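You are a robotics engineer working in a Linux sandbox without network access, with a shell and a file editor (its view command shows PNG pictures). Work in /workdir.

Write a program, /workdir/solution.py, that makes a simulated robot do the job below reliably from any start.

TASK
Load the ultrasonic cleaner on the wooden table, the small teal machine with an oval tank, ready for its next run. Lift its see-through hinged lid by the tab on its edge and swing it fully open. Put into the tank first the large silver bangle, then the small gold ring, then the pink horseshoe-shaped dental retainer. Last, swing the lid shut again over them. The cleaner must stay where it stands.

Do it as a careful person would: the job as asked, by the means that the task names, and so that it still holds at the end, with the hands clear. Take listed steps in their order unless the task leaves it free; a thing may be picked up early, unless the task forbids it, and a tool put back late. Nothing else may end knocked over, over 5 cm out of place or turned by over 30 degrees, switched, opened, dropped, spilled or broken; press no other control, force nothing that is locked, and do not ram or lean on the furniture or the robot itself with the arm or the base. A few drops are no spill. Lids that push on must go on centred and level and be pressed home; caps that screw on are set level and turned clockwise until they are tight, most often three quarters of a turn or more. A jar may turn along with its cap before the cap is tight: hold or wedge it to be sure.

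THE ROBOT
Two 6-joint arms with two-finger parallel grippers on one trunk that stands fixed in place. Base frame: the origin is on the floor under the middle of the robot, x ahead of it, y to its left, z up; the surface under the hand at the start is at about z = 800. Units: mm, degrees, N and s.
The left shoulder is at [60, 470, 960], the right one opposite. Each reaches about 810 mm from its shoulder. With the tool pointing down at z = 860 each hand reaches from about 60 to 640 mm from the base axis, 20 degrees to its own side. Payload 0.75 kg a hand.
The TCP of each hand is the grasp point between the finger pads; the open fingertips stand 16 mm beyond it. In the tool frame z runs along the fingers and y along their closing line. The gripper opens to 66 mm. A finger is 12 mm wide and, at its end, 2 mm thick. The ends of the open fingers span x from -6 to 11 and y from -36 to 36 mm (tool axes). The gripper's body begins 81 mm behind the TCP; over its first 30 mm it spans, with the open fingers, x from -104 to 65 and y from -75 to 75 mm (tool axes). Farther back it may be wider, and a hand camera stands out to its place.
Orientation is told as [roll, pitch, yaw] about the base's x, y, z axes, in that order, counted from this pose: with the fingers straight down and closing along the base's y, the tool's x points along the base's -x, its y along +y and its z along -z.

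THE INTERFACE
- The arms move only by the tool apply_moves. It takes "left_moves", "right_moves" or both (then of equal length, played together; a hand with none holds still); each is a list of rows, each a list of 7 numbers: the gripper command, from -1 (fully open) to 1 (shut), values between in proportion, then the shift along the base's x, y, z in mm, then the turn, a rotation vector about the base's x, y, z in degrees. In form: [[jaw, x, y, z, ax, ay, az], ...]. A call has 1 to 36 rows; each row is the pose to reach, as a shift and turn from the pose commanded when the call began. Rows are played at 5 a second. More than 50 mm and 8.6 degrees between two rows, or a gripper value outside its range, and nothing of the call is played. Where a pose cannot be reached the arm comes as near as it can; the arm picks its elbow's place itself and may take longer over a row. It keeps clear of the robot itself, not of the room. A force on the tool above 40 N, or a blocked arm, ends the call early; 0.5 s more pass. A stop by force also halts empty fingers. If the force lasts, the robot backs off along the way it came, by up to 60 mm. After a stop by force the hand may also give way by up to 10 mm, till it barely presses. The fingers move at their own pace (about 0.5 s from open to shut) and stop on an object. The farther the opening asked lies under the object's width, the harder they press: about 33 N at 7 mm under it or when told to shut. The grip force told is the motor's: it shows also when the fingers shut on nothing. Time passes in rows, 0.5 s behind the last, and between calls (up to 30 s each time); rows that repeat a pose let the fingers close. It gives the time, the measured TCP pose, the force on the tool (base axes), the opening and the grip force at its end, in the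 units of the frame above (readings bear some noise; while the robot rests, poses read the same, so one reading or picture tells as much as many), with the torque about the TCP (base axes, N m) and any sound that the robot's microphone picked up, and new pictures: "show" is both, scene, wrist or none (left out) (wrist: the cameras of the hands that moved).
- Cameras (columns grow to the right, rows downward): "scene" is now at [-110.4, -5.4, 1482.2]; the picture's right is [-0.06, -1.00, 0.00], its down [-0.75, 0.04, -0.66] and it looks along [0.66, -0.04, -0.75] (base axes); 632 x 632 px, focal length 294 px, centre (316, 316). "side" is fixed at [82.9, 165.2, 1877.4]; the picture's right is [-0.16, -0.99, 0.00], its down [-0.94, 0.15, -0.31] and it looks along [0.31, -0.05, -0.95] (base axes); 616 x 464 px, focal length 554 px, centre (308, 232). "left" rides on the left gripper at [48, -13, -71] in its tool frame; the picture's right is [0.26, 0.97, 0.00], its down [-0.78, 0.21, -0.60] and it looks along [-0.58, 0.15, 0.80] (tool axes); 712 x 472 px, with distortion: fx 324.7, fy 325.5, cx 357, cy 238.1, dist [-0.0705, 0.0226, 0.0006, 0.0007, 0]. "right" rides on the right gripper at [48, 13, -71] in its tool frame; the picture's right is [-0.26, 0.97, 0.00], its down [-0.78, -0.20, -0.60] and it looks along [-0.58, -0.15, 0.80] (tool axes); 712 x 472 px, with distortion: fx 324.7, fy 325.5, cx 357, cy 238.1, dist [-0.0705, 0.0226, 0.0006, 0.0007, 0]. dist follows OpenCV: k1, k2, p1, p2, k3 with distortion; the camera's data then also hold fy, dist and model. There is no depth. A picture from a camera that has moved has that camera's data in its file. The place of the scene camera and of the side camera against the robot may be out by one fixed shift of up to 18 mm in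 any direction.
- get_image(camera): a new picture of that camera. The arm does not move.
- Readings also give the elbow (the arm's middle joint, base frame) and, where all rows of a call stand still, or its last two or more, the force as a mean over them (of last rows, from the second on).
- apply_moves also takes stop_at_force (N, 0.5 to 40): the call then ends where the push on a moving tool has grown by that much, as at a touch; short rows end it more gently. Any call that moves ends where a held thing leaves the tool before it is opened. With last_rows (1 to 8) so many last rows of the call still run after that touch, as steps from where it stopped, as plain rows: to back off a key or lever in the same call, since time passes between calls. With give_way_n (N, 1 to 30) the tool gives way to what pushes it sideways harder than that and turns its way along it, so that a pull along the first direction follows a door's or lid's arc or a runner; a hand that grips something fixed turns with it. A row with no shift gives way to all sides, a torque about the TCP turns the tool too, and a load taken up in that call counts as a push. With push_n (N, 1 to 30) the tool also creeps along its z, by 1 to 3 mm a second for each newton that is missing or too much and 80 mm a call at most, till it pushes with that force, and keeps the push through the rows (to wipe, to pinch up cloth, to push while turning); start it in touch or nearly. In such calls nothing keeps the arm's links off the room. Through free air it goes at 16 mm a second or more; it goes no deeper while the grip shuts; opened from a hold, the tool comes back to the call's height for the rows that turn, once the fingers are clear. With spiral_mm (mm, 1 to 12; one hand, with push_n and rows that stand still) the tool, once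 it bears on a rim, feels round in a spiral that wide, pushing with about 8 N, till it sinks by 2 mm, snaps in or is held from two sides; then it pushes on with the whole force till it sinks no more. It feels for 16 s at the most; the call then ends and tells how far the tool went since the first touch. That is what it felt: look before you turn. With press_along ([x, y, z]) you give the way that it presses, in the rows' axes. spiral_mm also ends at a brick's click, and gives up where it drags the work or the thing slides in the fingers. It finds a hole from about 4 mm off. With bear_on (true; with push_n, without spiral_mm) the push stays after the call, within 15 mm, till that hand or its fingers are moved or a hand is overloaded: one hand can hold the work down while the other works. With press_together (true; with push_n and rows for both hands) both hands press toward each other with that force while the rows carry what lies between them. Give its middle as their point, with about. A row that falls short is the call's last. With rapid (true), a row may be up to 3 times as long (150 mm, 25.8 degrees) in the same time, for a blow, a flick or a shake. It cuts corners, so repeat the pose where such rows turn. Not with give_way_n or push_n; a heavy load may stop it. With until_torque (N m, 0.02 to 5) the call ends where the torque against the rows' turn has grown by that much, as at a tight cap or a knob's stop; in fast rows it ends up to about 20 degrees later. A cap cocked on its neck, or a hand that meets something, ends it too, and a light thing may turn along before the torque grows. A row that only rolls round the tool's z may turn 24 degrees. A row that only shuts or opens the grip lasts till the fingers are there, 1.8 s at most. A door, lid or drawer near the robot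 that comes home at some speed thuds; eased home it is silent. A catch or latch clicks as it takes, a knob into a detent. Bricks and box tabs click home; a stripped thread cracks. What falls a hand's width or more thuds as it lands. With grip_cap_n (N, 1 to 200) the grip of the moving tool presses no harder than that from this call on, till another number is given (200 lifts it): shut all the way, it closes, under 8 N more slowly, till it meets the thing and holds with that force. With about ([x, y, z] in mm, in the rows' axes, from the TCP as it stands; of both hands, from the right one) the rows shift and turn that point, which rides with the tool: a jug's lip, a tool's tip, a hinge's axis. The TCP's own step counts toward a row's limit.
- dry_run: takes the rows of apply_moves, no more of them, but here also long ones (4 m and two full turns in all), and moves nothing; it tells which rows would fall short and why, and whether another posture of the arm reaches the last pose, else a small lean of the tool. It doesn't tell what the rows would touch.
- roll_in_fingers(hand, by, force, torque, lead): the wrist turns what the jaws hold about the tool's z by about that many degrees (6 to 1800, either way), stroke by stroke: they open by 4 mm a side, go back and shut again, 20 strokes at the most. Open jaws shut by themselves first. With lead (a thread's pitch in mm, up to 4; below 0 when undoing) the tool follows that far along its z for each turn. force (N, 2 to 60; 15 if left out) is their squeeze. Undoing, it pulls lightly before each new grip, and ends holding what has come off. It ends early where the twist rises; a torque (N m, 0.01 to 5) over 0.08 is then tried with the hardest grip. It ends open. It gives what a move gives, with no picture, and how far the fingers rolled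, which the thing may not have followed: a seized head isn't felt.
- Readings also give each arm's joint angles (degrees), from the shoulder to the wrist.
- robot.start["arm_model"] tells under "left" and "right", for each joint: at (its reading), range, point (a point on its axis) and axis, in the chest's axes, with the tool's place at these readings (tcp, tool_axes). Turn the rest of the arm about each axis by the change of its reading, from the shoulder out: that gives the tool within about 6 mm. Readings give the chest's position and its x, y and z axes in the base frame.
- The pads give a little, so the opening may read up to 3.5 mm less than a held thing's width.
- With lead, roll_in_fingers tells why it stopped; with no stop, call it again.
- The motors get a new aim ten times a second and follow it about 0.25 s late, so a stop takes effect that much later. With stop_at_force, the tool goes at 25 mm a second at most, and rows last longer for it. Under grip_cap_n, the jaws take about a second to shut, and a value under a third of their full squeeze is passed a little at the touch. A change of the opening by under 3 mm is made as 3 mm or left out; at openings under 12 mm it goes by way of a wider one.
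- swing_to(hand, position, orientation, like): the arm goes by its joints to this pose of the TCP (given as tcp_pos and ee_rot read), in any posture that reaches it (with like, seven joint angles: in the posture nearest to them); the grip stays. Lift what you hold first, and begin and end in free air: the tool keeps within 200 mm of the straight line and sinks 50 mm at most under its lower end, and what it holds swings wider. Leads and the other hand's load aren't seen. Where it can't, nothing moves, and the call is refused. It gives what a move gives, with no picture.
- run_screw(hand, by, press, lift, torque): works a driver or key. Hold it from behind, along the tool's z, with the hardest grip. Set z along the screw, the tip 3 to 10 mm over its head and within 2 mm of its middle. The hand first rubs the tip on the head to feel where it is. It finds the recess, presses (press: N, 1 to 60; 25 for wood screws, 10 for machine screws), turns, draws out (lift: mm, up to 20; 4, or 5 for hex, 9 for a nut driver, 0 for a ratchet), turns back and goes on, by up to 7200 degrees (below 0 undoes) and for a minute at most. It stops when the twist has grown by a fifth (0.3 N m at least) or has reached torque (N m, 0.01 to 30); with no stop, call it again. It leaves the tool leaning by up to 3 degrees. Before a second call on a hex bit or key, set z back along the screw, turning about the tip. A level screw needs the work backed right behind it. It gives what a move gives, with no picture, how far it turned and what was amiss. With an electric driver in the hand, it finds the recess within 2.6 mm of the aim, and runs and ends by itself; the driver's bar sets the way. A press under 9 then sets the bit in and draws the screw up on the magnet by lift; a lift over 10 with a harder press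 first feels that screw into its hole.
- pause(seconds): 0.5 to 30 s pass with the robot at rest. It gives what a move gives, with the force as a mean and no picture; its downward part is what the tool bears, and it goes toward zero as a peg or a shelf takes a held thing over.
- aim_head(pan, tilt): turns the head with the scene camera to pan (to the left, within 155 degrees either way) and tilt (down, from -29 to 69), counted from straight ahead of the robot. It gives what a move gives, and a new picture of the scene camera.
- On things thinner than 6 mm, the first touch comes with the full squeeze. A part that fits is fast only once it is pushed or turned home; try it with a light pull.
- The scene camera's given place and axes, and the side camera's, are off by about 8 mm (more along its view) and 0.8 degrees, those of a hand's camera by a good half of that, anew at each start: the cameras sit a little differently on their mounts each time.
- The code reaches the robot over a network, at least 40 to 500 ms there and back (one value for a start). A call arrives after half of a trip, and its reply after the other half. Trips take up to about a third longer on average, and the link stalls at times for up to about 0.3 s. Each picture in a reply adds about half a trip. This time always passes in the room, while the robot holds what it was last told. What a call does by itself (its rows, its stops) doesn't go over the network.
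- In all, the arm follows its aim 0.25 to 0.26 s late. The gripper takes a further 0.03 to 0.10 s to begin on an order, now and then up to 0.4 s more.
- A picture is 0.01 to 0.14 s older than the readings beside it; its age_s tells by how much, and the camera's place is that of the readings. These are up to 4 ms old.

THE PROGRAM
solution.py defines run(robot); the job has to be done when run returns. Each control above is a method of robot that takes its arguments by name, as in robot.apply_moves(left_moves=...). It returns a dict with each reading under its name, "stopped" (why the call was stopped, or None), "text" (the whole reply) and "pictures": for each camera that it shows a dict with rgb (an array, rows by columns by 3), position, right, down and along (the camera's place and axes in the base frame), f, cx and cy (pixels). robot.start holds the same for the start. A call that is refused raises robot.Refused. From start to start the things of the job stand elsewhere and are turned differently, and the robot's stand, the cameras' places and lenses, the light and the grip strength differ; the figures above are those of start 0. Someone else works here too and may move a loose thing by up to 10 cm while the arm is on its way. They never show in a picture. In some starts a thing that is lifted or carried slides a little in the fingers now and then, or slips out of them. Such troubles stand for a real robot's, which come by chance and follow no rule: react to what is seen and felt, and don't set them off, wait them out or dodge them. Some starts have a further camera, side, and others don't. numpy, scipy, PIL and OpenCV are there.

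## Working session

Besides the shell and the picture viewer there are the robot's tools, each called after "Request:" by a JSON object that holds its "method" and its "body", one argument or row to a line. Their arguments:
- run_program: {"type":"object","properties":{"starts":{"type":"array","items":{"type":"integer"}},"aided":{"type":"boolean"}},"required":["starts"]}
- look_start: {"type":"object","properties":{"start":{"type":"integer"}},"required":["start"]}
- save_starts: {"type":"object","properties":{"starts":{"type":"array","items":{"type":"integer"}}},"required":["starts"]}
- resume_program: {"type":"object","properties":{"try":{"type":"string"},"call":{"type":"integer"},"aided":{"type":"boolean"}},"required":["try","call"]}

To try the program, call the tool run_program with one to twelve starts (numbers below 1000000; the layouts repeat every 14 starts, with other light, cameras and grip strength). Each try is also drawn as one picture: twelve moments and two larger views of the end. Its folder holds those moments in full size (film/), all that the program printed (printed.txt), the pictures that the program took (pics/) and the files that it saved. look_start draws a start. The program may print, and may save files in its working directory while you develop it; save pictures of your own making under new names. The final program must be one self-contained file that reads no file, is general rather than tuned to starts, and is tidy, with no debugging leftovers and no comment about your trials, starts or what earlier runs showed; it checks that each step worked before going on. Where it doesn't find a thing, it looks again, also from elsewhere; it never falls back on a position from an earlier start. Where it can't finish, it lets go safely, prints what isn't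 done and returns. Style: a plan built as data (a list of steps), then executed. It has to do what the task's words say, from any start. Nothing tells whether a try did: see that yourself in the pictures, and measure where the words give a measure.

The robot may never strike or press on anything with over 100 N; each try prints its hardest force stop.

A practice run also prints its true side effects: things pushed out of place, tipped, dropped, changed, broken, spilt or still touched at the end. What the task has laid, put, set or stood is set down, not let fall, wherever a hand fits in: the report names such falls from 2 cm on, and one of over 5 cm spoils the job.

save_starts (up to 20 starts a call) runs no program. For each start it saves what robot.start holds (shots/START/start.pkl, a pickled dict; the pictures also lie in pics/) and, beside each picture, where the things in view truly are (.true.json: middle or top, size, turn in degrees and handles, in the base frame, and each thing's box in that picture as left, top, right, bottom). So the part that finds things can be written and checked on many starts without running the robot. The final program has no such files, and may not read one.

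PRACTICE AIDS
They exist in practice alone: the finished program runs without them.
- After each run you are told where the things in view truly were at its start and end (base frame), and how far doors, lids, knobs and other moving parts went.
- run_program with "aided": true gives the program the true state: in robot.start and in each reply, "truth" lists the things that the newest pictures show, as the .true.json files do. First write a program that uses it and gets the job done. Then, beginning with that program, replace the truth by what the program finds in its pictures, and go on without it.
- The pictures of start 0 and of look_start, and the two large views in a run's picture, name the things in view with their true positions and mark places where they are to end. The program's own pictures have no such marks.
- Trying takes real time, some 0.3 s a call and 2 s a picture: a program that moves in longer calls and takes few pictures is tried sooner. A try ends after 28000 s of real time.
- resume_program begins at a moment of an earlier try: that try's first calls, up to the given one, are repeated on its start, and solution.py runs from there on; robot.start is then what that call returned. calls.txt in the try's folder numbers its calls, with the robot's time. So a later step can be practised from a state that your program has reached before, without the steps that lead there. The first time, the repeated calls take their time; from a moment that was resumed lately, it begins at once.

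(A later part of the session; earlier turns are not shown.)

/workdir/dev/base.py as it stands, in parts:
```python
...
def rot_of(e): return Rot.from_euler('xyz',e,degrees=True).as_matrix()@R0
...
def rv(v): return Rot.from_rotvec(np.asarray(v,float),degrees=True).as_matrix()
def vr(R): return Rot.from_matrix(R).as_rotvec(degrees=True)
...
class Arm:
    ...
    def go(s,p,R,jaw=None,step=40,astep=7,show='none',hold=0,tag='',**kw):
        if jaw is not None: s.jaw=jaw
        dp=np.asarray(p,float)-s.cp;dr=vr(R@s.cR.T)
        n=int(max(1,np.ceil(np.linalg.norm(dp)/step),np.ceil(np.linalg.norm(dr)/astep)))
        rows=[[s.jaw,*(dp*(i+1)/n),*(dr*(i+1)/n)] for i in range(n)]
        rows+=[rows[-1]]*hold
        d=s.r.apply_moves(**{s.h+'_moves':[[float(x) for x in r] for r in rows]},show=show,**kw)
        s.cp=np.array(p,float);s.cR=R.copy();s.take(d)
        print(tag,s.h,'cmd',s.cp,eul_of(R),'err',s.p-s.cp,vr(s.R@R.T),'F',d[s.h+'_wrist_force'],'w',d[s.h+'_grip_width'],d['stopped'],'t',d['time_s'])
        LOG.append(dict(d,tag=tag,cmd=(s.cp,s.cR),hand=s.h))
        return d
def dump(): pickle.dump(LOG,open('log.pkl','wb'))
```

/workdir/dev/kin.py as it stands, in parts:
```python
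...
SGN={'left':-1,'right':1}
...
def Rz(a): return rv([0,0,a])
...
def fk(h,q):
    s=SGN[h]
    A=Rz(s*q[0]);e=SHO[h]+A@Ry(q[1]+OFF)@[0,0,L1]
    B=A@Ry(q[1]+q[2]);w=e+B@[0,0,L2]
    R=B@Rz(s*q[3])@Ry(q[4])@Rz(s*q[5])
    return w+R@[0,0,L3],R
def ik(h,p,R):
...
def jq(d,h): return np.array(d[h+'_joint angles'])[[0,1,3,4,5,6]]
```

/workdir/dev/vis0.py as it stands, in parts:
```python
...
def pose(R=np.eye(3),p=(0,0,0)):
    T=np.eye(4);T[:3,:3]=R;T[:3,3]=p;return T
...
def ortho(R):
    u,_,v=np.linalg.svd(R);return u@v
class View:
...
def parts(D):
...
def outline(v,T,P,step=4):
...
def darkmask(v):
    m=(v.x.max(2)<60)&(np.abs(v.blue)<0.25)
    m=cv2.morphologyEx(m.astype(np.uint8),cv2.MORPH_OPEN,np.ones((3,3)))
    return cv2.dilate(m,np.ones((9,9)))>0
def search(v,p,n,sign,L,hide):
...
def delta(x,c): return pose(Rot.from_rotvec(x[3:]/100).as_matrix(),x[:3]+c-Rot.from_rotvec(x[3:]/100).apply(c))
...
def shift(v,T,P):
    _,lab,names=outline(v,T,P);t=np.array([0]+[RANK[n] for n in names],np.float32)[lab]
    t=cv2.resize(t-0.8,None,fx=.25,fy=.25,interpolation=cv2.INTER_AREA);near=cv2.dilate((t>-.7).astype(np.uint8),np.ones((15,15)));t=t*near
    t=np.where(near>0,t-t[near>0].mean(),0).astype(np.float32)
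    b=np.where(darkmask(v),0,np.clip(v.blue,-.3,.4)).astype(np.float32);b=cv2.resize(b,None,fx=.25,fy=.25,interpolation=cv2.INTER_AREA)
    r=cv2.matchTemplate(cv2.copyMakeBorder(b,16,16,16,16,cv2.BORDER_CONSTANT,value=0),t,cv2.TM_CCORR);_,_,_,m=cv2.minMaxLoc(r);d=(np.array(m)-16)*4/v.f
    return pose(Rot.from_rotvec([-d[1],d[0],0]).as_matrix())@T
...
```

View /workdir/v/z.png

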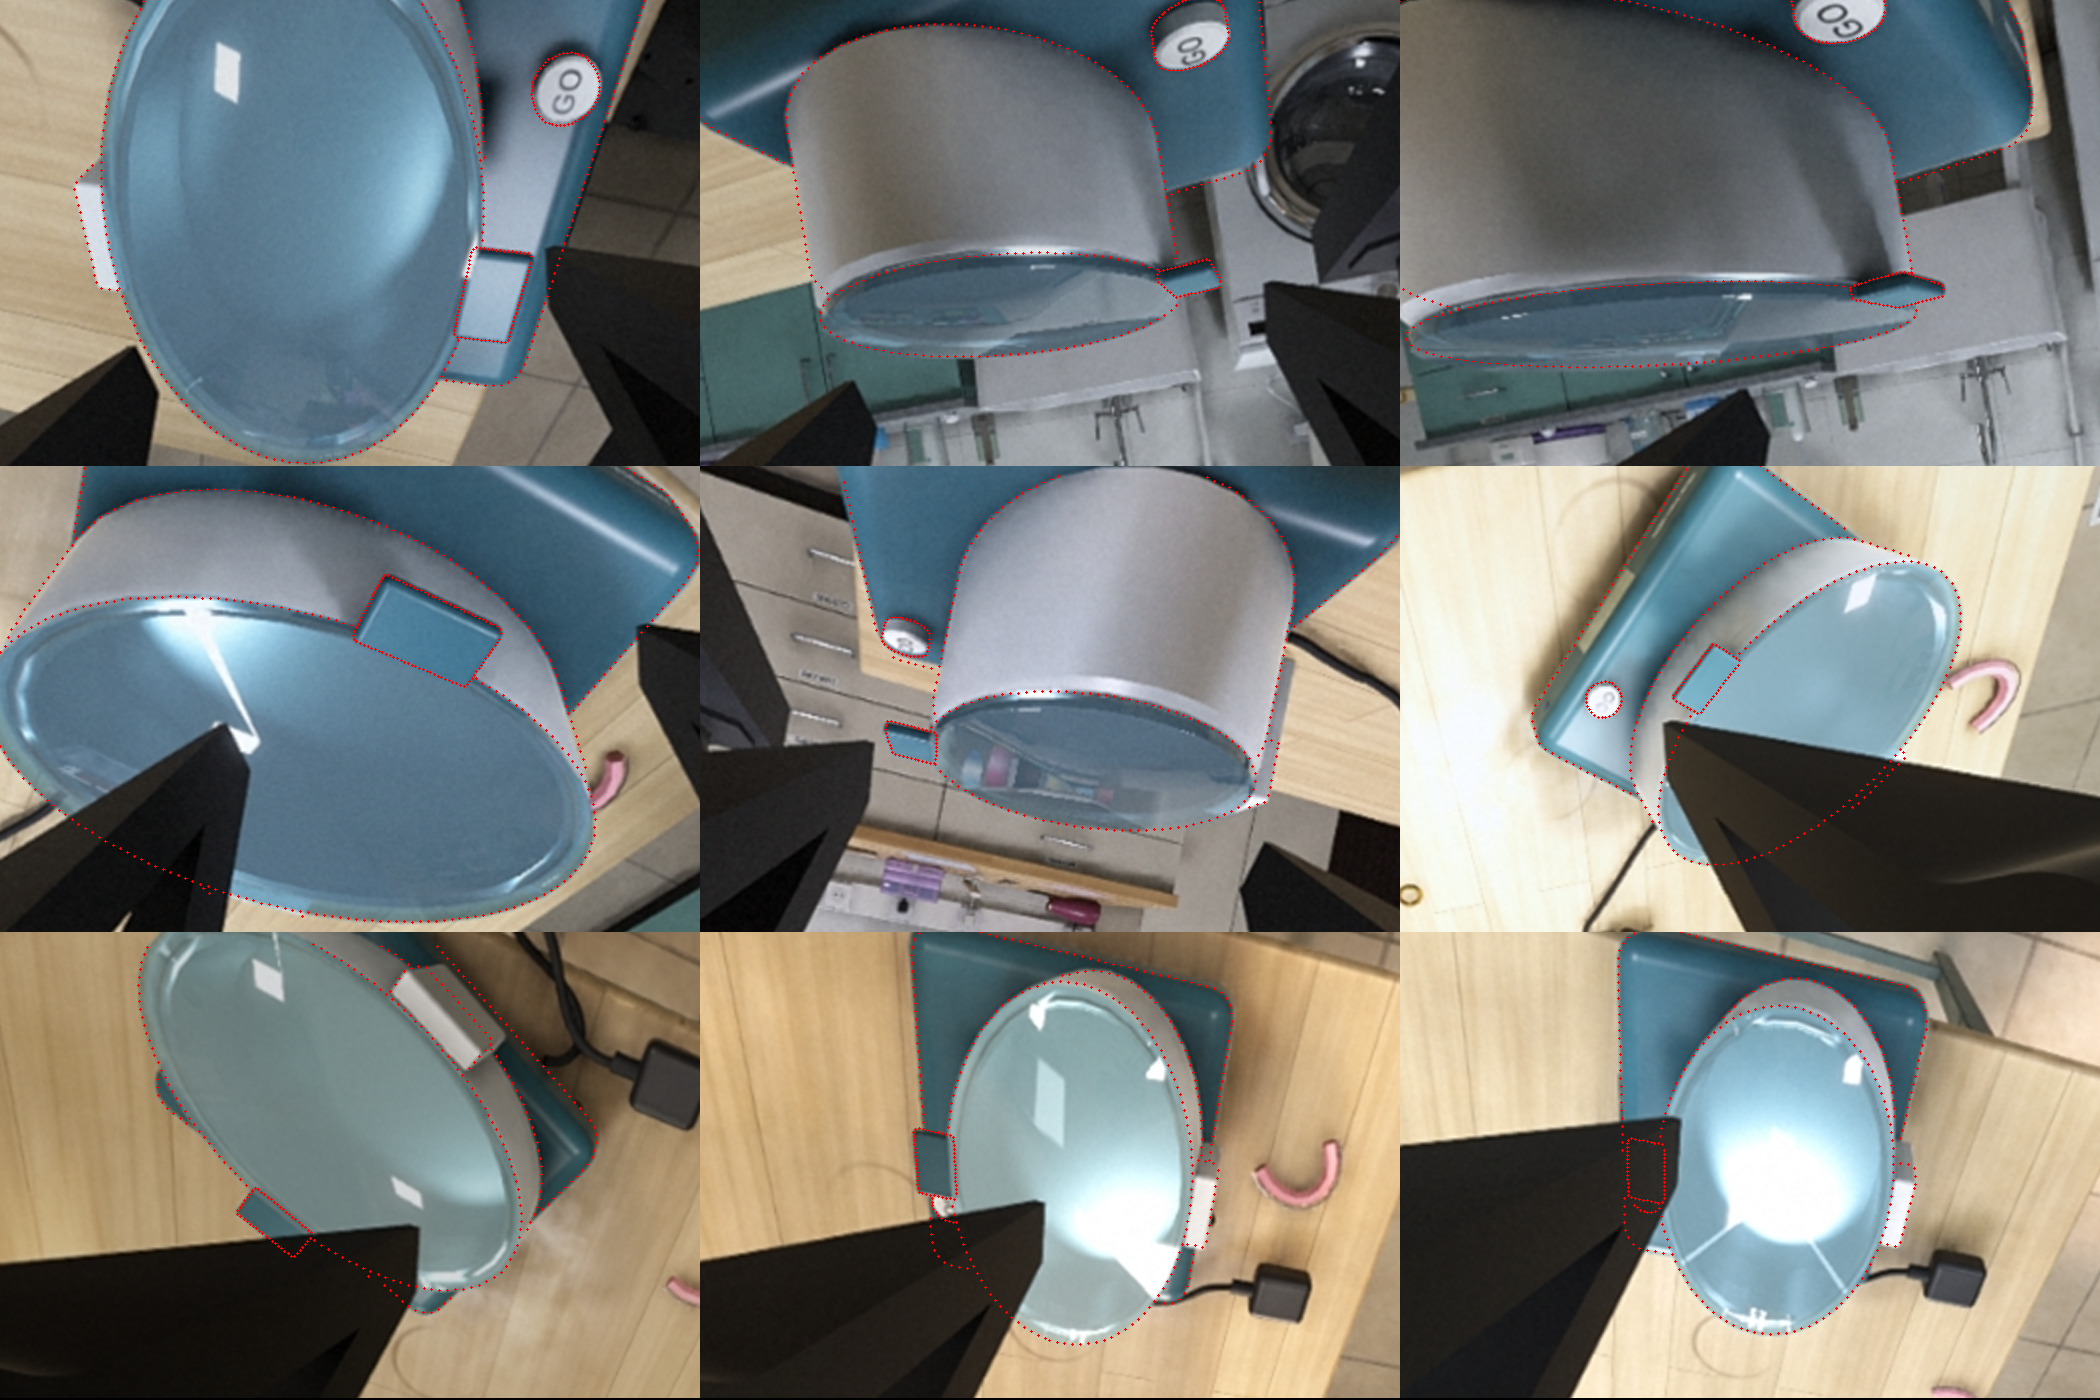

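Request:
{"method": "save_starts", "body": {
  "starts": [14,15,16,17,18,19,20,21,22,23,24,25,26,27,28,29,30,31,32,33]
}}

```text
shots/14: start.pkl, pics/000_scene.true.json, pics/000_right.true.json, pics/000_left.true.json, pics/000_side.true.json
shots/15: start.pkl, pics/000_scene.true.json, pics/000_right.true.json, pics/000_left.true.json, pics/000_side.true.json
shots/16: start.pkl, pics/000_scene.true.json, pics/000_right.true.json, pics/000_left.true.json, pics/000_side.true.json
shots/17: start.pkl, pics/000_scene.true.json, pics/000_right.true.json, pics/000_left.true.json, pics/000_side.true.json
shots/18: start.pkl, pics/000_scene.true.json, pics/000_right.true.json, pics/000_left.true.json, pics/000_side.true.json
shots/19: start.pkl, pics/000_scene.true.json, pics/000_right.true.json, pics/000_left.true.json, pics/000_side.true.json
shots/20: start.pkl, pics/000_scene.true.json, pics/000_right.true.json, pics/000_left.true.json, pics/000_side.true.json
shots/21: start.pkl, pics/000_scene.true.json, pics/000_right.true.json, pics/000_left.true.json, pics/000_side.true.json
shots/22: start.pkl, pics/000_scene.true.json, pics/000_right.true.json, pics/000_left.true.json, pics/000_side.true.json
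shots/23: start.pkl, pics/000_scene.true.json, pics/000_right.true.json, pics/000_left.true.json, pics/000_side.true.json
shots/24: start.pkl, pics/000_scene.true.json, pics/000_right.true.json, pics/000_left.true.json, pics/000_side.true.json
shots/25: start.pkl, pics/000_scene.true.json, pics/000_right.true.json, pics/000_left.true.json, pics/000_side.true.json
shots/26: start.pkl, pics/000_scene.true.json, pics/000_right.true.json, pics/000_left.true.json, pics/000_side.true.json
shots/27: start.pkl, pics/000_scene.true.json, pics/000_right.true.json, pics/000_left.true.json, pics/000_side.true.json
shots/28: start.pkl, pics/000_scene.true.json, pics/000_right.true.json, pics/000_left.true.json, pics/000_side.true.json
shots/29: start.pkl, pics/000_scene.true.json, pics/000_right.true.json, pics/000_left.true.json, pics/000_side.true.json
shots/30: start.pkl, pics/000_scene.true.json, pics/000_right.true.json, pics/000_left.true.json, pics/000_side.true.json
shots/31: start.pkl, pics/000_scene.true.json, pics/000_right.true.json, pics/000_left.true.json, pics/000_side.true.json
shots/32: start.pkl, pics/000_scene.true.json, pics/000_right.true.json, pics/000_left.true.json, pics/000_side.true.json
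shots/33: start.pkl, pics/000_scene.true.json, pics/000_right.true.json, pics/000_left.true.json, pics/000_side.true.json
```

```bash
cd /workdir; cat > /tmp/a.py <<'E'
for f in('base','kin','vis0'):exec(open(f'dev/{f}.py').read())
import json
np.set_printoptions(precision=2)
A=[]
for s in range(34):
    d=pickle.load(open(f'shots/{s}/start.pkl','rb'))
    t={x['name']:x for x in json.load(open(f'shots/{s}/pics/000_scene.true.json'))['things']}
    c=t['ultrasonic cleaner'];l=t['ultrasonic cleaner lid'];b=t['ultrasonic start button']
    if s>=14: print(s,list(d['pictures']),c['centre'],c['yaw'],c['tilt'],t['silver bangle']['centre'],t['gold ring']['centre'],t['dental retainer']['centre'],t['dental retainer']['yaw'])
    if c['foot_top_z']!=[800,910]: continue
    y=np.array(l['pivot'])-l['handles'][0];yaw=np.degrees(np.arctan2(y[1],y[0]))-90
    R=Rz(yaw).T;o=np.array([*c['centre'][:2],800])
    A.append([R@(np.array(p)-o) for p in(l['centre'],l['handles'][0],l['pivot'],b['centre'],b['handles'][0])])
print(np.mean(A,0),len(A))
E
python3 /tmp/a.py
```

```text
14 ['scene', 'right', 'left', 'side'] [417.0, -25.0, 856.0] -42.0 1 [385.0, -262.0, 803.0] [564.0, -267.0, 802.0] [491.0, 175.0, 805.0] 33.0
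15 ['scene', 'right', 'left', 'side'] [498.0, -34.0, 855.0] -90.0 0 [311.0, -177.0, 803.0] [373.0, -177.0, 802.0] [347.0, 196.0, 805.0] -60.0
16 ['scene', 'right', 'left', 'side'] [454.0, 47.0, 855.0] -85.0 0 [328.0, -210.0, 803.0] [492.0, -87.0, 802.0] [487.0, 220.0, 805.0] -54.0
17 ['scene', 'right', 'left', 'side'] [501.0, 12.0, 855.0] -147.0 0 [302.0, -181.0, 803.0] [431.0, -200.0, 802.0] [314.0, 211.0, 805.0] 135.0
18 ['scene', 'right', 'left', 'side'] [369.0, 79.0, 855.0] 63.0 0 [333.0, -158.0, 803.0] [548.0, -36.0, 802.0] [405.0, 299.0, 805.0] -29.0
19 ['scene', 'right', 'left', 'side'] [431.0, -21.0, 856.0] 4.0 0 [426.0, -211.0, 803.0] [509.0, -165.0, 802.0] [524.0, 224.0, 805.0] -74.0
20 ['scene', 'right', 'left', 'side'] [497.0, 51.0, 856.0] -1.0 1 [531.0, -194.0, 803.0] [442.0, -73.0, 802.0] [573.0, 205.0, 805.0] -53.0
21 ['scene', 'right', 'left', 'side'] [455.0, 57.0, 855.0] -141.0 0 [462.0, -159.0, 803.0] [616.0, -234.0, 802.0] [522.0, 263.0, 805.0] -81.0
22 ['scene', 'right', 'left', 'side'] [486.0, 19.0, 855.0] 88.0 0 [493.0, -149.0, 803.0] [584.0, -231.0, 802.0] [367.0, 203.0, 805.0] -9.0
23 ['scene', 'right', 'left', 'side'] [392.0, 96.0, 856.0] 1.0 1 [370.0, -189.0, 803.0] [576.0, -116.0, 802.0] [398.0, 239.0, 805.0] -56.0
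24 ['scene', 'right', 'left', 'side'] [475.0, 26.0, 857.0] 4.0 3 [418.0, -160.0, 803.0] [540.0, -236.0, 802.0] [378.0, 203.0, 805.0] -22.0
25 ['scene', 'right', 'left', 'side'] [468.0, 50.0, 855.0] 67.0 0 [381.0, -204.0, 803.0] [456.0, -184.0, 802.0] [500.0, 223.0, 805.0] 72.0
26 ['scene', 'right', 'left', 'side'] [366.0, 15.0, 855.0] -84.0 0 [379.0, -221.0, 803.0] [523.0, -162.0, 802.0] [410.0, 182.0, 805.0] -34.0
27 ['scene', 'right', 'left', 'side'] [397.0, 32.0, 856.0] 3.0 1 [365.0, -262.0, 803.0] [477.0, -269.0, 802.0] [620.0, 234.0, 805.0] 30.0
28 ['scene', 'right', 'left', 'side'] [417.0, -25.0, 856.0] -42.0 1 [385.0, -262.0, 803.0] [564.0, -267.0, 802.0] [491.0, 175.0, 805.0] 33.0
29 ['scene', 'right', 'left', 'side'] [498.0, -34.0, 855.0] -90.0 0 [311.0, -177.0, 803.0] [373.0, -177.0, 802.0] [347.0, 196.0, 805.0] -60.0
30 ['scene', 'right', 'left', 'side'] [454.0, 47.0, 855.0] -85.0 0 [328.0, -210.0, 803.0] [492.0, -87.0, 802.0] [487.0, 220.0, 805.0] -54.0
31 ['scene', 'right', 'left', 'side'] [501.0, 12.0, 855.0] -147.0 0 [302.0, -181.0, 803.0] [431.0, -200.0, 802.0] [314.0, 211.0, 805.0] 135.0
32 ['scene', 'right', 'left', 'side'] [369.0, 79.0, 855.0] 63.0 0 [333.0, -158.0, 803.0] [548.0, -36.0, 802.0] [405.0, 299.0, 805.0] -29.0
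33 ['scene', 'right', 'left', 'side'] [431.0, -21.0, 856.0] 4.0 0 [426.0, -211.0, 803.0] [509.0, -165.0, 802.0] [524.0, 224.0, 805.0] -74.0
[[  0.08  12.94 114.  ]
 [  0.24 -53.18 115.  ]
 [  0.24  79.19 113.  ]
 [ 45.26 -64.84  59.  ]
 [ 45.26 -64.84  62.  ]] 20
```

```bash
cd /workdir; cat > dev/ba.py <<'E'
for f in('base','kin','vis0'):exec(open(f'dev/{f}.py').read())
from PIL import Image
import json
D=dict(pickle.load(open('/tmp/D.pkl','rb')),hz0=70,tz=108,ld=116)
P=parts(D)
def anchors(things,pic,Tc):
    A=[]
    for t in things:
        if t['name'] in('gold ring','silver bangle') and 'box' in t:
            b=t['box']
            if b[0]<3 or b[1]<3 or b[2]>708: continue
            K=np.array([[pic['f'],0,pic['cx']],[0,pic['fy'],pic['cy']],[0,0,1]])
            A.append((tf(inv(Tc),t['centre']),cv2.undistortPoints(np.array([[[(b[0]+b[2])/2,(b[1]+b[3])/2]]]),K,pic['dist'],P=K)[0,0],t['name']))
    return A
def ringc(v,uv,r):
    return uv
def tc_of(things):
    t={x['name']:x for x in things};l=t['ultrasonic cleaner lid'];y=np.array(l['pivot'])-l['handles'][0];yaw=np.degrees(np.arctan2(y[1],y[0]))-90
    c=t['ultrasonic cleaner'];return pose(Rz(yaw),[*c['centre'][:2],800]),c['foot_top_z']==[800,910]
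V=[]
for T,d in pickle.load(open('/tmp/V.pkl','rb')):
    p=d['pictures'][d['hand']];V.append([View(p),T,[]])
for s in range(34):
  for h in('left','right'):
    d=pickle.load(open(f'shots/{s}/start.pkl','rb'));th=json.load(open(f'shots/{s}/pics/000_{h}.true.json'))['things']
    Tc,flat=tc_of(th);v=View(d['pictures'][h]);c=v.px(tf(inv(v.T)@Tc,[0,0,80]))
    if not flat or not(100<c[0]<600 and c[1]>40): continue
    T,q=fit(v,shift(v,inv(v.T)@Tc,P),P)
    if q>.75: V.append([v,T,anchors(th,d['pictures'][h],Tc)])
print(len(V))
free=[k for k in D if k not in('bz0','hz0','tz')]
for L in (6,4,3,3,2.5):
    P=parts(D);S=[]
    for v,T,_ in V:
        O,_,_=outline(v,T,P);p,n,sg=[np.concatenate([o[k] for o in O]) for k in('p','n','sign')]
        off,w=search(v,p,n,sg,L,darkmask(v));S.append((O,p+off[:,None]*n,n,np.r_[w,np.full(2*len(V[len(S)][2]),2)]))
    for it in range(3):
        def res(D,k,T):
            O,q,n,w=S[k];X=np.concatenate([pts(D,o) for o in O]);v=V[k][0]
            return np.concatenate([((v.px(tf(T,X))-q)*n).sum(1)]+[(v.px(tf(T,a))-b)*.3 for a,b,_ in V[k][2]])
        P=parts(D);Pd=[parts(dict(D,**{k:D[k]+.05})) for k in free];N=len(free)+6*len(V);H=np.eye(N)*1e-2;g=np.zeros(N);rr=[]
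        for k,(v,T,_) in enumerate(V):
            r=res(P,k,T);c=tf(T,[0,0,90]);J=np.zeros((len(r),N))
            for i,p_ in enumerate(Pd):J[:,i]=(res(p_,k,T)-r)/.05
            for i in range(6):J[:,len(free)+6*k+i]=(res(P,k,delta(np.eye(6)[i]*.05,c)@T)-r)/.05
            w=S[k][3]/(1+(r/(L/5))**2);H+=J.T@(J*w[:,None]);g+=J.T@(w*r);rr.append(r[S[k][3]>.5])
        for k,val in(('btx',45),('bty',-65),('btz',62),('bz1',55)):
            i=free.index(k);H[i,i]+=30;g[i]+=30*(D[k]-val)
        x=-np.linalg.solve(H,g)
        for i,k in enumerate(free):D[k]+=x[i]
        for k in range(len(V)):V[k][1]=delta(x[len(free)+6*k:][:6],tf(V[k][1],[0,0,90]))@V[k][1]
    print(L,np.median(np.abs(np.concatenate(rr))))
print({k:round(float(x),1) for k,x in D.items()})
print([ (n[0],(v.px(tf(T,a))-b).round(1).tolist()) for v,T,A in V for a,b,n in A])
pickle.dump(D,open('/tmp/D2.pkl','wb'))
E
time python3 dev/ba.py
```

```text
51
6 0.4374382522212508
4 0.36753106756313125
3 0.322491548555487
3 0.3152588005305854
2.5 0.30870041361047756
{'bx': 93.7, 'by0': -84.2, 'by1': 79.3, 'bz0': 2.0, 'bz1': 55.0, 'br': 14.2, 'ta': 92.9, 'tb': 60.3, 'ty': 15.5, 'tz': 108.0, 'la': 91.5, 'lb': 59.5, 'ly': 15.3, 'lz': 114.4, 'ld': 116.0, 'tabx': 15.8, 'taby0': -57.6, 'taby1': -40.9, 'tabz0': 112.8, 'tabz1': 116.3, 'hx': 19.7, 'hy1': 85.6, 'hz0': 70.0, 'hz1': 109.1, 'btr': 10.1, 'btx': 44.9, 'bty': -65.0, 'btz': 61.8}
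[('g', [-2.3, 2.5]), ('s', [-0.0, 1.2]), ('g', [-0.2, -0.1]), ('s', [1.5, 1.3]), ('g', [-0.1, 0.2]), ('s', [2.4, -1.1]), ('g', [-0.2, -1.6]), ('s', [-0.1, 0.3]), ('s', [-0.0, -0.5]), ('g', [-0.3, -0.4]), ('s', [1.9, 0.4]), ('g', [3.6, -0.8]), ('s', [-0.2, 0.6]), ('g', [-0.7, -0.6]), ('s', [0.3, 1.5]), ('s', [1.0, -0.4]), ('g', [0.0, -0.9]), ('g', [-0.4, 1.1]), ('s', [0.9, 1.7]), ('g', [0.5, 0.4]), ('s', [0.9, 1.2]), ('g', [0.3, -0.3]), ('g', [-0.4, -1.1]), ('s', [1.2, 0.9]), ('g', [-0.0, 0.1]), ('g', [-0.4, 0.6]), ('s', [10.2, 14.7]), ('s', [-0.0, 0.1]), ('g', [-0.2, -0.7]), ('s', [1.9, -0.0]), ('g', [3.3, -1.0]), ('s', [0.8, 1.6]), ('g', [-0.2, -0.2]), ('s', [-0.5, 0.2]), ('g', [-0.7, -0.7]), ('s', [-0.5, 1.4]), ('s', [0.4, -0.5]), ('g', [0.0, -0.5]), ('g', [-1.0, 0.9]), ('s', [-0.0, 2.2]), ('g', [-0.1, 0.6]), ('s', [0.6, 0.3]), ('g', [-0.2, -0.2]), ('g', [-0.8, -0.7]), ('s', [0.9, 1.3]), ('g', [0.4, 0.3]), ('s', [0.7, 1.5])]
real	0m13.194s
user	0m16.386s
sys	0m0.620s
```

```bash
cd /workdir; cat > dev/fba.py <<'E'
for f in('base','kin','vis0'):exec(open(f'dev/{f}.py').read())
from PIL import Image
np.set_printoptions(precision=2)
def mount(h):
    s=SGN[h];return pose(ortho(np.array([[-s*.256,.9667,0],[-.7757,-s*.2054,-.5968],[-.5767,-s*.153,.8025]]).T),[47.9,12.8*s,-71.3])
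G=[]
for s in range(34):
    d=pickle.load(open(f'shots/{s}/start.pkl','rb'))
    for h in('left','right'): G.append([h,[(View(d['pictures'][h]),66.)],np.zeros(6)])
LG=pickle.load(open('runs/004_start12/log.pkl','rb'))
for h in('left','right'):
    G.append([h,[(View(d['pictures'][h]),d[h+'_grip_width']) for d in LG[1:] if d['hand']==h and d['tag'] in('v7','v8')],np.zeros(6)])
F0=np.array([-6,4,0,2,16,-8,12,0,14.,0]);F={1:F0.copy(),-1:F0.copy()}
def finger(f,s,w):
    x0,x1,y0,t,z,X0,X1,Y0,T,dz=f
    return np.array([[x,s*(w/2+y),zz] for xs,ys,zs in(((x0,x1),(y0,y0+t),(z,z+dz)),((X0,X1),(Y0,Y0+T),(-20,-20))) for x,zz in zip(xs,zs) for y in ys])
def samples(v,T,X):
    uv=v.px(tf(T,X));idx=cv2.convexHull(uv.astype(np.float32),returnPoints=False)[:,0];nx=np.roll(idx,-1);out=[]
    for i,j in zip(idx,nx):
        if i>=4 and j>=4: continue
        e=uv[j]-uv[i];ln=np.linalg.norm(e)
        for fr in (np.linspace(.05,.95,int(ln/5)) if ln>40 else np.linspace(.25,.75,int(ln/3))):
            out.append((i,j,fr,e[1]/ln,-e[0]/ln))
    o=np.array(out);return o[:,0].astype(int),o[:,1].astype(int),o[:,2:3],o[:,3:]
def edge(v,p,n,L):
    s=np.arange(-L-1,L+1.01,0.5);q=(p[:,None]+s[None,:,None]*n[:,None]).astype(np.float32)
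    l=cv2.remap(v.lum,q[...,0],q[...,1],cv2.INTER_LINEAR,borderMode=cv2.BORDER_REPLICATE);d=l[:,4:]-l[:,:-4];s=s[2:-2]
    dark=np.minimum.accumulate(l[:,::-1],1)[:,::-1]
    sc=np.maximum(d,0)*(np.maximum.accumulate(l,1)[:,:-4]<110)
    k=np.clip(np.argmax(sc,1),1,len(s)-2);r=np.arange(len(p));a,b,c=d[r,k-1],d[r,k],d[r,k+1]
    return s[k]+.5*np.clip(.5*(a-c)/np.minimum(a-2*b+c,-1e-6),-.5,.5),np.clip((sc[r,k]-8)/15,0,1)
def Tof(h,x): return inv(mount(h))@inv(pose(Rot.from_rotvec(x[3:]/100).as_matrix(),x[:3]))
for L in (40,30,20,12,8,5,3,3,2):
    S=[]
    for h,vs,x in G:
        T=Tof(h,x);o=[]
        for v,w in vs:
            for s in(1,-1):
                X=finger(F[s],s,w);i,j,fr,n=samples(v,T,X);p=v.px(tf(T,X[i]*(1-fr)+X[j]*fr));off,ww=edge(v,p,n,L)
                if w<5: ww=ww*(n[:,1]<-.4)
                o.append((v,w,s,i,j,fr,n,p+off[:,None]*n,ww*(4 if len(vs)>1 else 1)))
        S.append(o)
    def res(k,F,x):
        T=Tof(G[k][0],x);r=[]
        for v,w,s,i,j,fr,n,q,_ in S[k]:
            X=finger(F[s],s,w);r.append(((v.px(tf(T,X[i]*(1-fr)+X[j]*fr))-q)*n).sum(1))
        return np.concatenate(r)
    for it in range(2):
        N=20+6*len(G);H=np.zeros((N,N));g=np.zeros(N);rr=[]
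        for k,(h,vs,x) in enumerate(G):
            r=res(k,F,x);J=np.zeros((len(r),26))
            for i in range(20):
                s=1 if i<10 else -1;J[:,i]=(res(k,{**F,s:F[s]+np.eye(10)[i%10]*.02},x)-r)/.02
            for i in range(6):J[:,20+i]=(res(k,F,x+np.eye(6)[i]*.02)-r)/.02
            w0=np.concatenate([o[-1] for o in S[k]]);w=w0/(1+(r/(L/5))**2);ix=np.r_[:20,20+6*k:26+6*k]
            H[np.ix_(ix,ix)]+=J.T@(J*w[:,None]);g[ix]+=J.T@(w*r);rr.append(r[w0>.5])
            pr=1/np.array([2.6]*3+[.45]*3)**2;H[ix[20:],ix[20:]]+=pr;g[ix[20:]]+=pr*x
        H[range(20),range(20)]+=1
        for b in(0,10):
            for i,val,ww in((3,2,30),(2,0,3),(7,0,3)):H[b+i,b+i]+=ww;g[b+i]+=ww*(F[1 if b==0 else -1][i]-val)
        dx=-np.linalg.solve(H,g);F[1]+=dx[:10];F[-1]+=dx[10:20]
        for k in range(len(G)):G[k][2]=G[k][2]+dx[20+6*k:][:6]
    print(L,np.median(np.abs(np.concatenate(rr))),np.percentile(np.abs(np.concatenate(rr)),90))
print(F);X=np.array([g[2] for g in G]);print(X.std(0),np.abs(X).max(0),X[0::2].mean(0),X[1::2].mean(0),'\n',X[24:26],'\n',X[-2:])
W=Image.new('RGB',(2100,1200))
for k,(gi,vi) in enumerate(((0,0),(1,0),(24,0),(69,1),(69,3),(68,2))):
    h,vs,x=G[gi];v,w=vs[vi];im=cv2.resize(v.rgb,None,fx=2,fy=2);T=Tof(h,x)
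    for s in(1,-1):
        X=finger(F[s],s,w);i,j,fr,n=samples(v,T,X)
        for p in v.px(tf(T,X[i]*(1-fr)+X[j]*fr)):cv2.circle(im,tuple(np.round(p*2+.5).astype(int).tolist()),1,(255,0,0),-1)
    W.paste(Image.fromarray(im).crop((380,200,1080,800)),((k%3)*700,(k//3)*600))
W.save('v/z.png')
E
time python3 dev/fba.py
```

```text
40 0.8010851851670044 4.583197288508428
30 0.1769414065947441 0.8148358760427193
20 0.13535183475461743 0.4671179616248212
12 0.1101414171441916 0.3487954932181402
8 0.09661768589822817 0.3204519642070851
5 0.09228222713106866 0.3085620497465942
3 0.09246270726226932 0.303577774048573
3 0.09292492724290174 0.30503360935737606
2 0.09365881101934762 0.30826152629363945
{1: array([ -2.35,   7.54,  -0.13,   1.76,  16.59, -15.28,  14.95,   3.4 ,  14.07,   0.12]), -1: array([ -2.41,   7.52,  -0.  ,   1.71,  16.62, -15.21,  14.98,   3.43,  13.81,   0.07])}
[3.59 2.86 4.36 0.32 0.3  0.43] [11.3   6.58 10.95  0.67  0.87  1.2 ] [-0.45 -0.12  0.93 -0.    0.01 -0.09] [ 0.46  0.21 -1.33  0.   -0.01  0.13] 
 [[  0.84  -3.03 -10.89   0.14   0.22  -0.16]
 [  5.38  -2.47  -3.8    0.3    0.12  -0.28]] 
 [[  0.85  -2.94 -10.95   0.47   0.41   0.01]
 [  5.32  -2.45  -3.67   0.45   0.29  -0.22]]
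real	0m8.028s
user	0m7.482s
sys	0m0.805s
```

View /workdir/v/z.png

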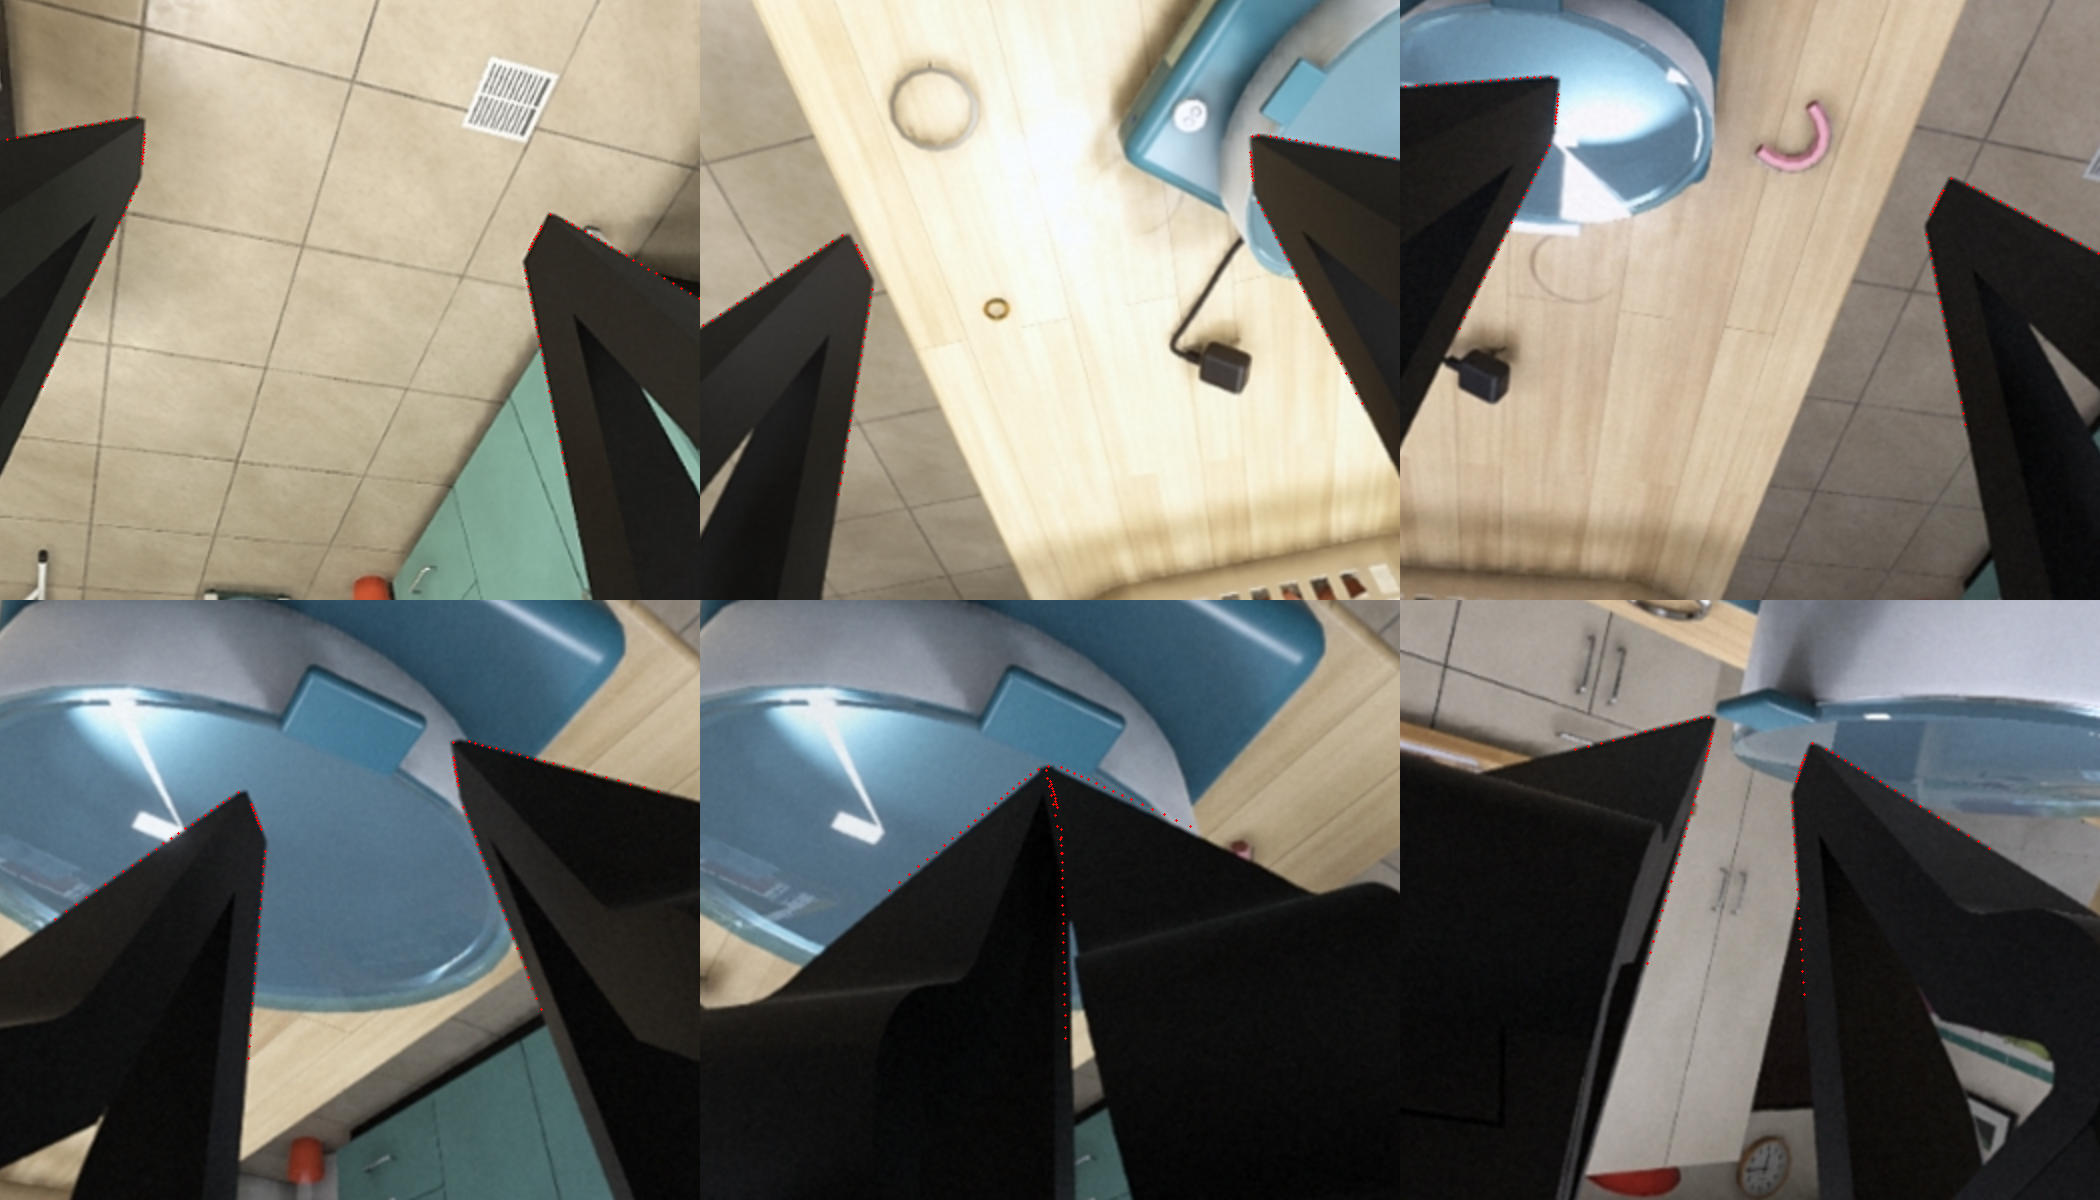

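```bash
cd /workdir; cat > /tmp/a.py <<'E'
for f in('base','kin','vis0'):exec(open(f'dev/{f}.py').read())
np.set_printoptions(precision=2)
def mount(h):
    s=SGN[h];return pose(ortho(np.array([[-s*.256,.9667,0],[-.7757,-s*.2054,-.5968],[-.5767,-s*.153,.8025]]).T),[47.9,12.8*s,-71.3])
M={h:pose(Rot.from_rotvec(np.array(x[3:])/100).as_matrix(),x[:3])@mount(h) for h,x in dict(left=[0.85,-2.94,-10.95,.47,.41,0],right=[5.32,-2.45,-3.67,.45,.29,-.22]).items()}
P=parts(pickle.load(open('/tmp/D2.pkl','rb')));Tc=pose(Rz(-83.6),[366,15,800]);data={'left':[],'right':[]}
for T,d in pickle.load(open('/tmp/V.pkl','rb')):
    h=d['hand'];v=View(d['pictures'][h]);T,q=fit(v,T,P,(6,4,3,3));true=Tc@inv(T)@inv(M[h]);rd=pose(rot_of(d[h+'_ee_rot']),d[h+'_tcp_pos'])
    q=jq(d,h);data[h].append((q,true,rd));print(h,d['tag'],'dp',Rz(-SGN[h]*q[0])@(true[:3,3]-rd[:3,3]),'dq',ik(h,true[:3,3],true[:3,:3])-ik(h,rd[:3,3],rd[:3,:3]))
for h in data:
  for mode in('joint','joint+tool'):
    def res(x):
        r=[]
        for q,true,rd in data[h]:
            p,R=fk(h,ik(h,rd[:3,3],rd[:3,:3])+x[:6]);T=pose(R,p)
            if mode!='joint':T=T@pose(rv(x[9:12]),x[6:9])
            r+=[T[:3,3]-true[:3,3],2*vr(T[:3,:3]@true[:3,:3].T)]
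        return np.r_[np.concatenate(r),x*.05]
    s=least_squares(res,np.zeros(12));print(h,mode,s.x,'\n',s.fun[:-12].reshape(-1,6).std(0)/[1,1,1,2,2,2])
E
python3 /tmp/a.py
```

```text
right v0 dp [0.74 1.14 0.01] dq [ 0.67  0.36 -0.53 -1.35  0.51 -2.76]
right v1 dp [-0.19  1.07 -0.87] dq [ 0.59 -0.04  0.26 -1.28 -0.16 -2.91]
right v2 dp [ 0.13 -0.66  0.05] dq [ 0.33  0.21 -0.36 -1.05  0.37 -3.2 ]
right v3 dp [ 0.15  1.35 -1.04] dq [ 0.65 -0.09  0.41 -1.39 -0.39 -2.74]
right v4 dp [-8.83  4.27 -1.8 ] dq [ 1.43 -2.94  6.12 -5.83 -6.73  0.65]
right v5 dp [-3.22  0.46  0.19] dq [ 0.53 -0.72 -0.26 -3.77 -0.57 -0.41]
right v6 dp [-8.51  2.62 -3.57] dq [  0.8   -0.91   2.5    4.87  -0.43 -10.7 ]
right v7 dp [-0.18  0.47 -1.61] dq [ 0.45 -0.06  0.44 -1.09 -0.41 -2.81]
right v0 dp [ 0.28  0.87 -0.03] dq [ 0.57  0.22 -0.32 -1.19  0.37 -2.95]
left v0 dp [-1.51  5.19 -0.94] dq [-0.66  0.73 -1.1   0.03  1.92 -3.24]
left v1 dp [-1.66  3.91 -0.64] dq [-0.24  0.96 -1.58 -0.51  2.24 -2.28]
left v2 dp [-1.08  5.19 -0.05] dq [-0.48  1.01 -1.75 -0.3   2.39 -2.64]
left v3 dp [-2.01  3.1  -1.57] dq [-0.16  0.63 -0.88 -0.48  1.67 -2.31]
left v4 dp [-1.    5.55 -2.62] dq [-0.95  0.71 -1.04  1.26  1.98 -4.71]
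left v5 dp [ 3.65 -6.34  0.91] dq [ 1.01  0.93 -1.97 -2.58  0.33  0.35]
left v6 dp [ 4.57 -1.76  1.15] dq [-0.32  0.98 -2.01 -4.16  1.04  1.58]
left joint [-0.26  0.78 -1.06 -0.6   1.71 -2.35  0.    0.    0.    0.    0.    0.  ] 
 [0.97 1.96 1.07 0.61 0.25 0.29]
left joint+tool [-0.09  0.15 -0.7  -0.65  1.3  -1.07  0.83  1.7   3.25  0.31  0.9   1.07] 
 [0.58 1.63 0.71 0.34 0.42 0.26]
right joint [ 0.5  -0.47  0.84 -1.09 -0.67 -3.38  0.    0.    0.    0.    0.    0.  ] 
 [2.13 2.   1.71 0.97 1.22 0.33]
right joint+tool [ 0.46  0.31  0.29 -1.06 -0.22 -1.72  0.02  0.32 -4.15  0.32 -0.76 -1.72] 
 [1.98 1.82 1.46 1.02 1.24 0.36]
```

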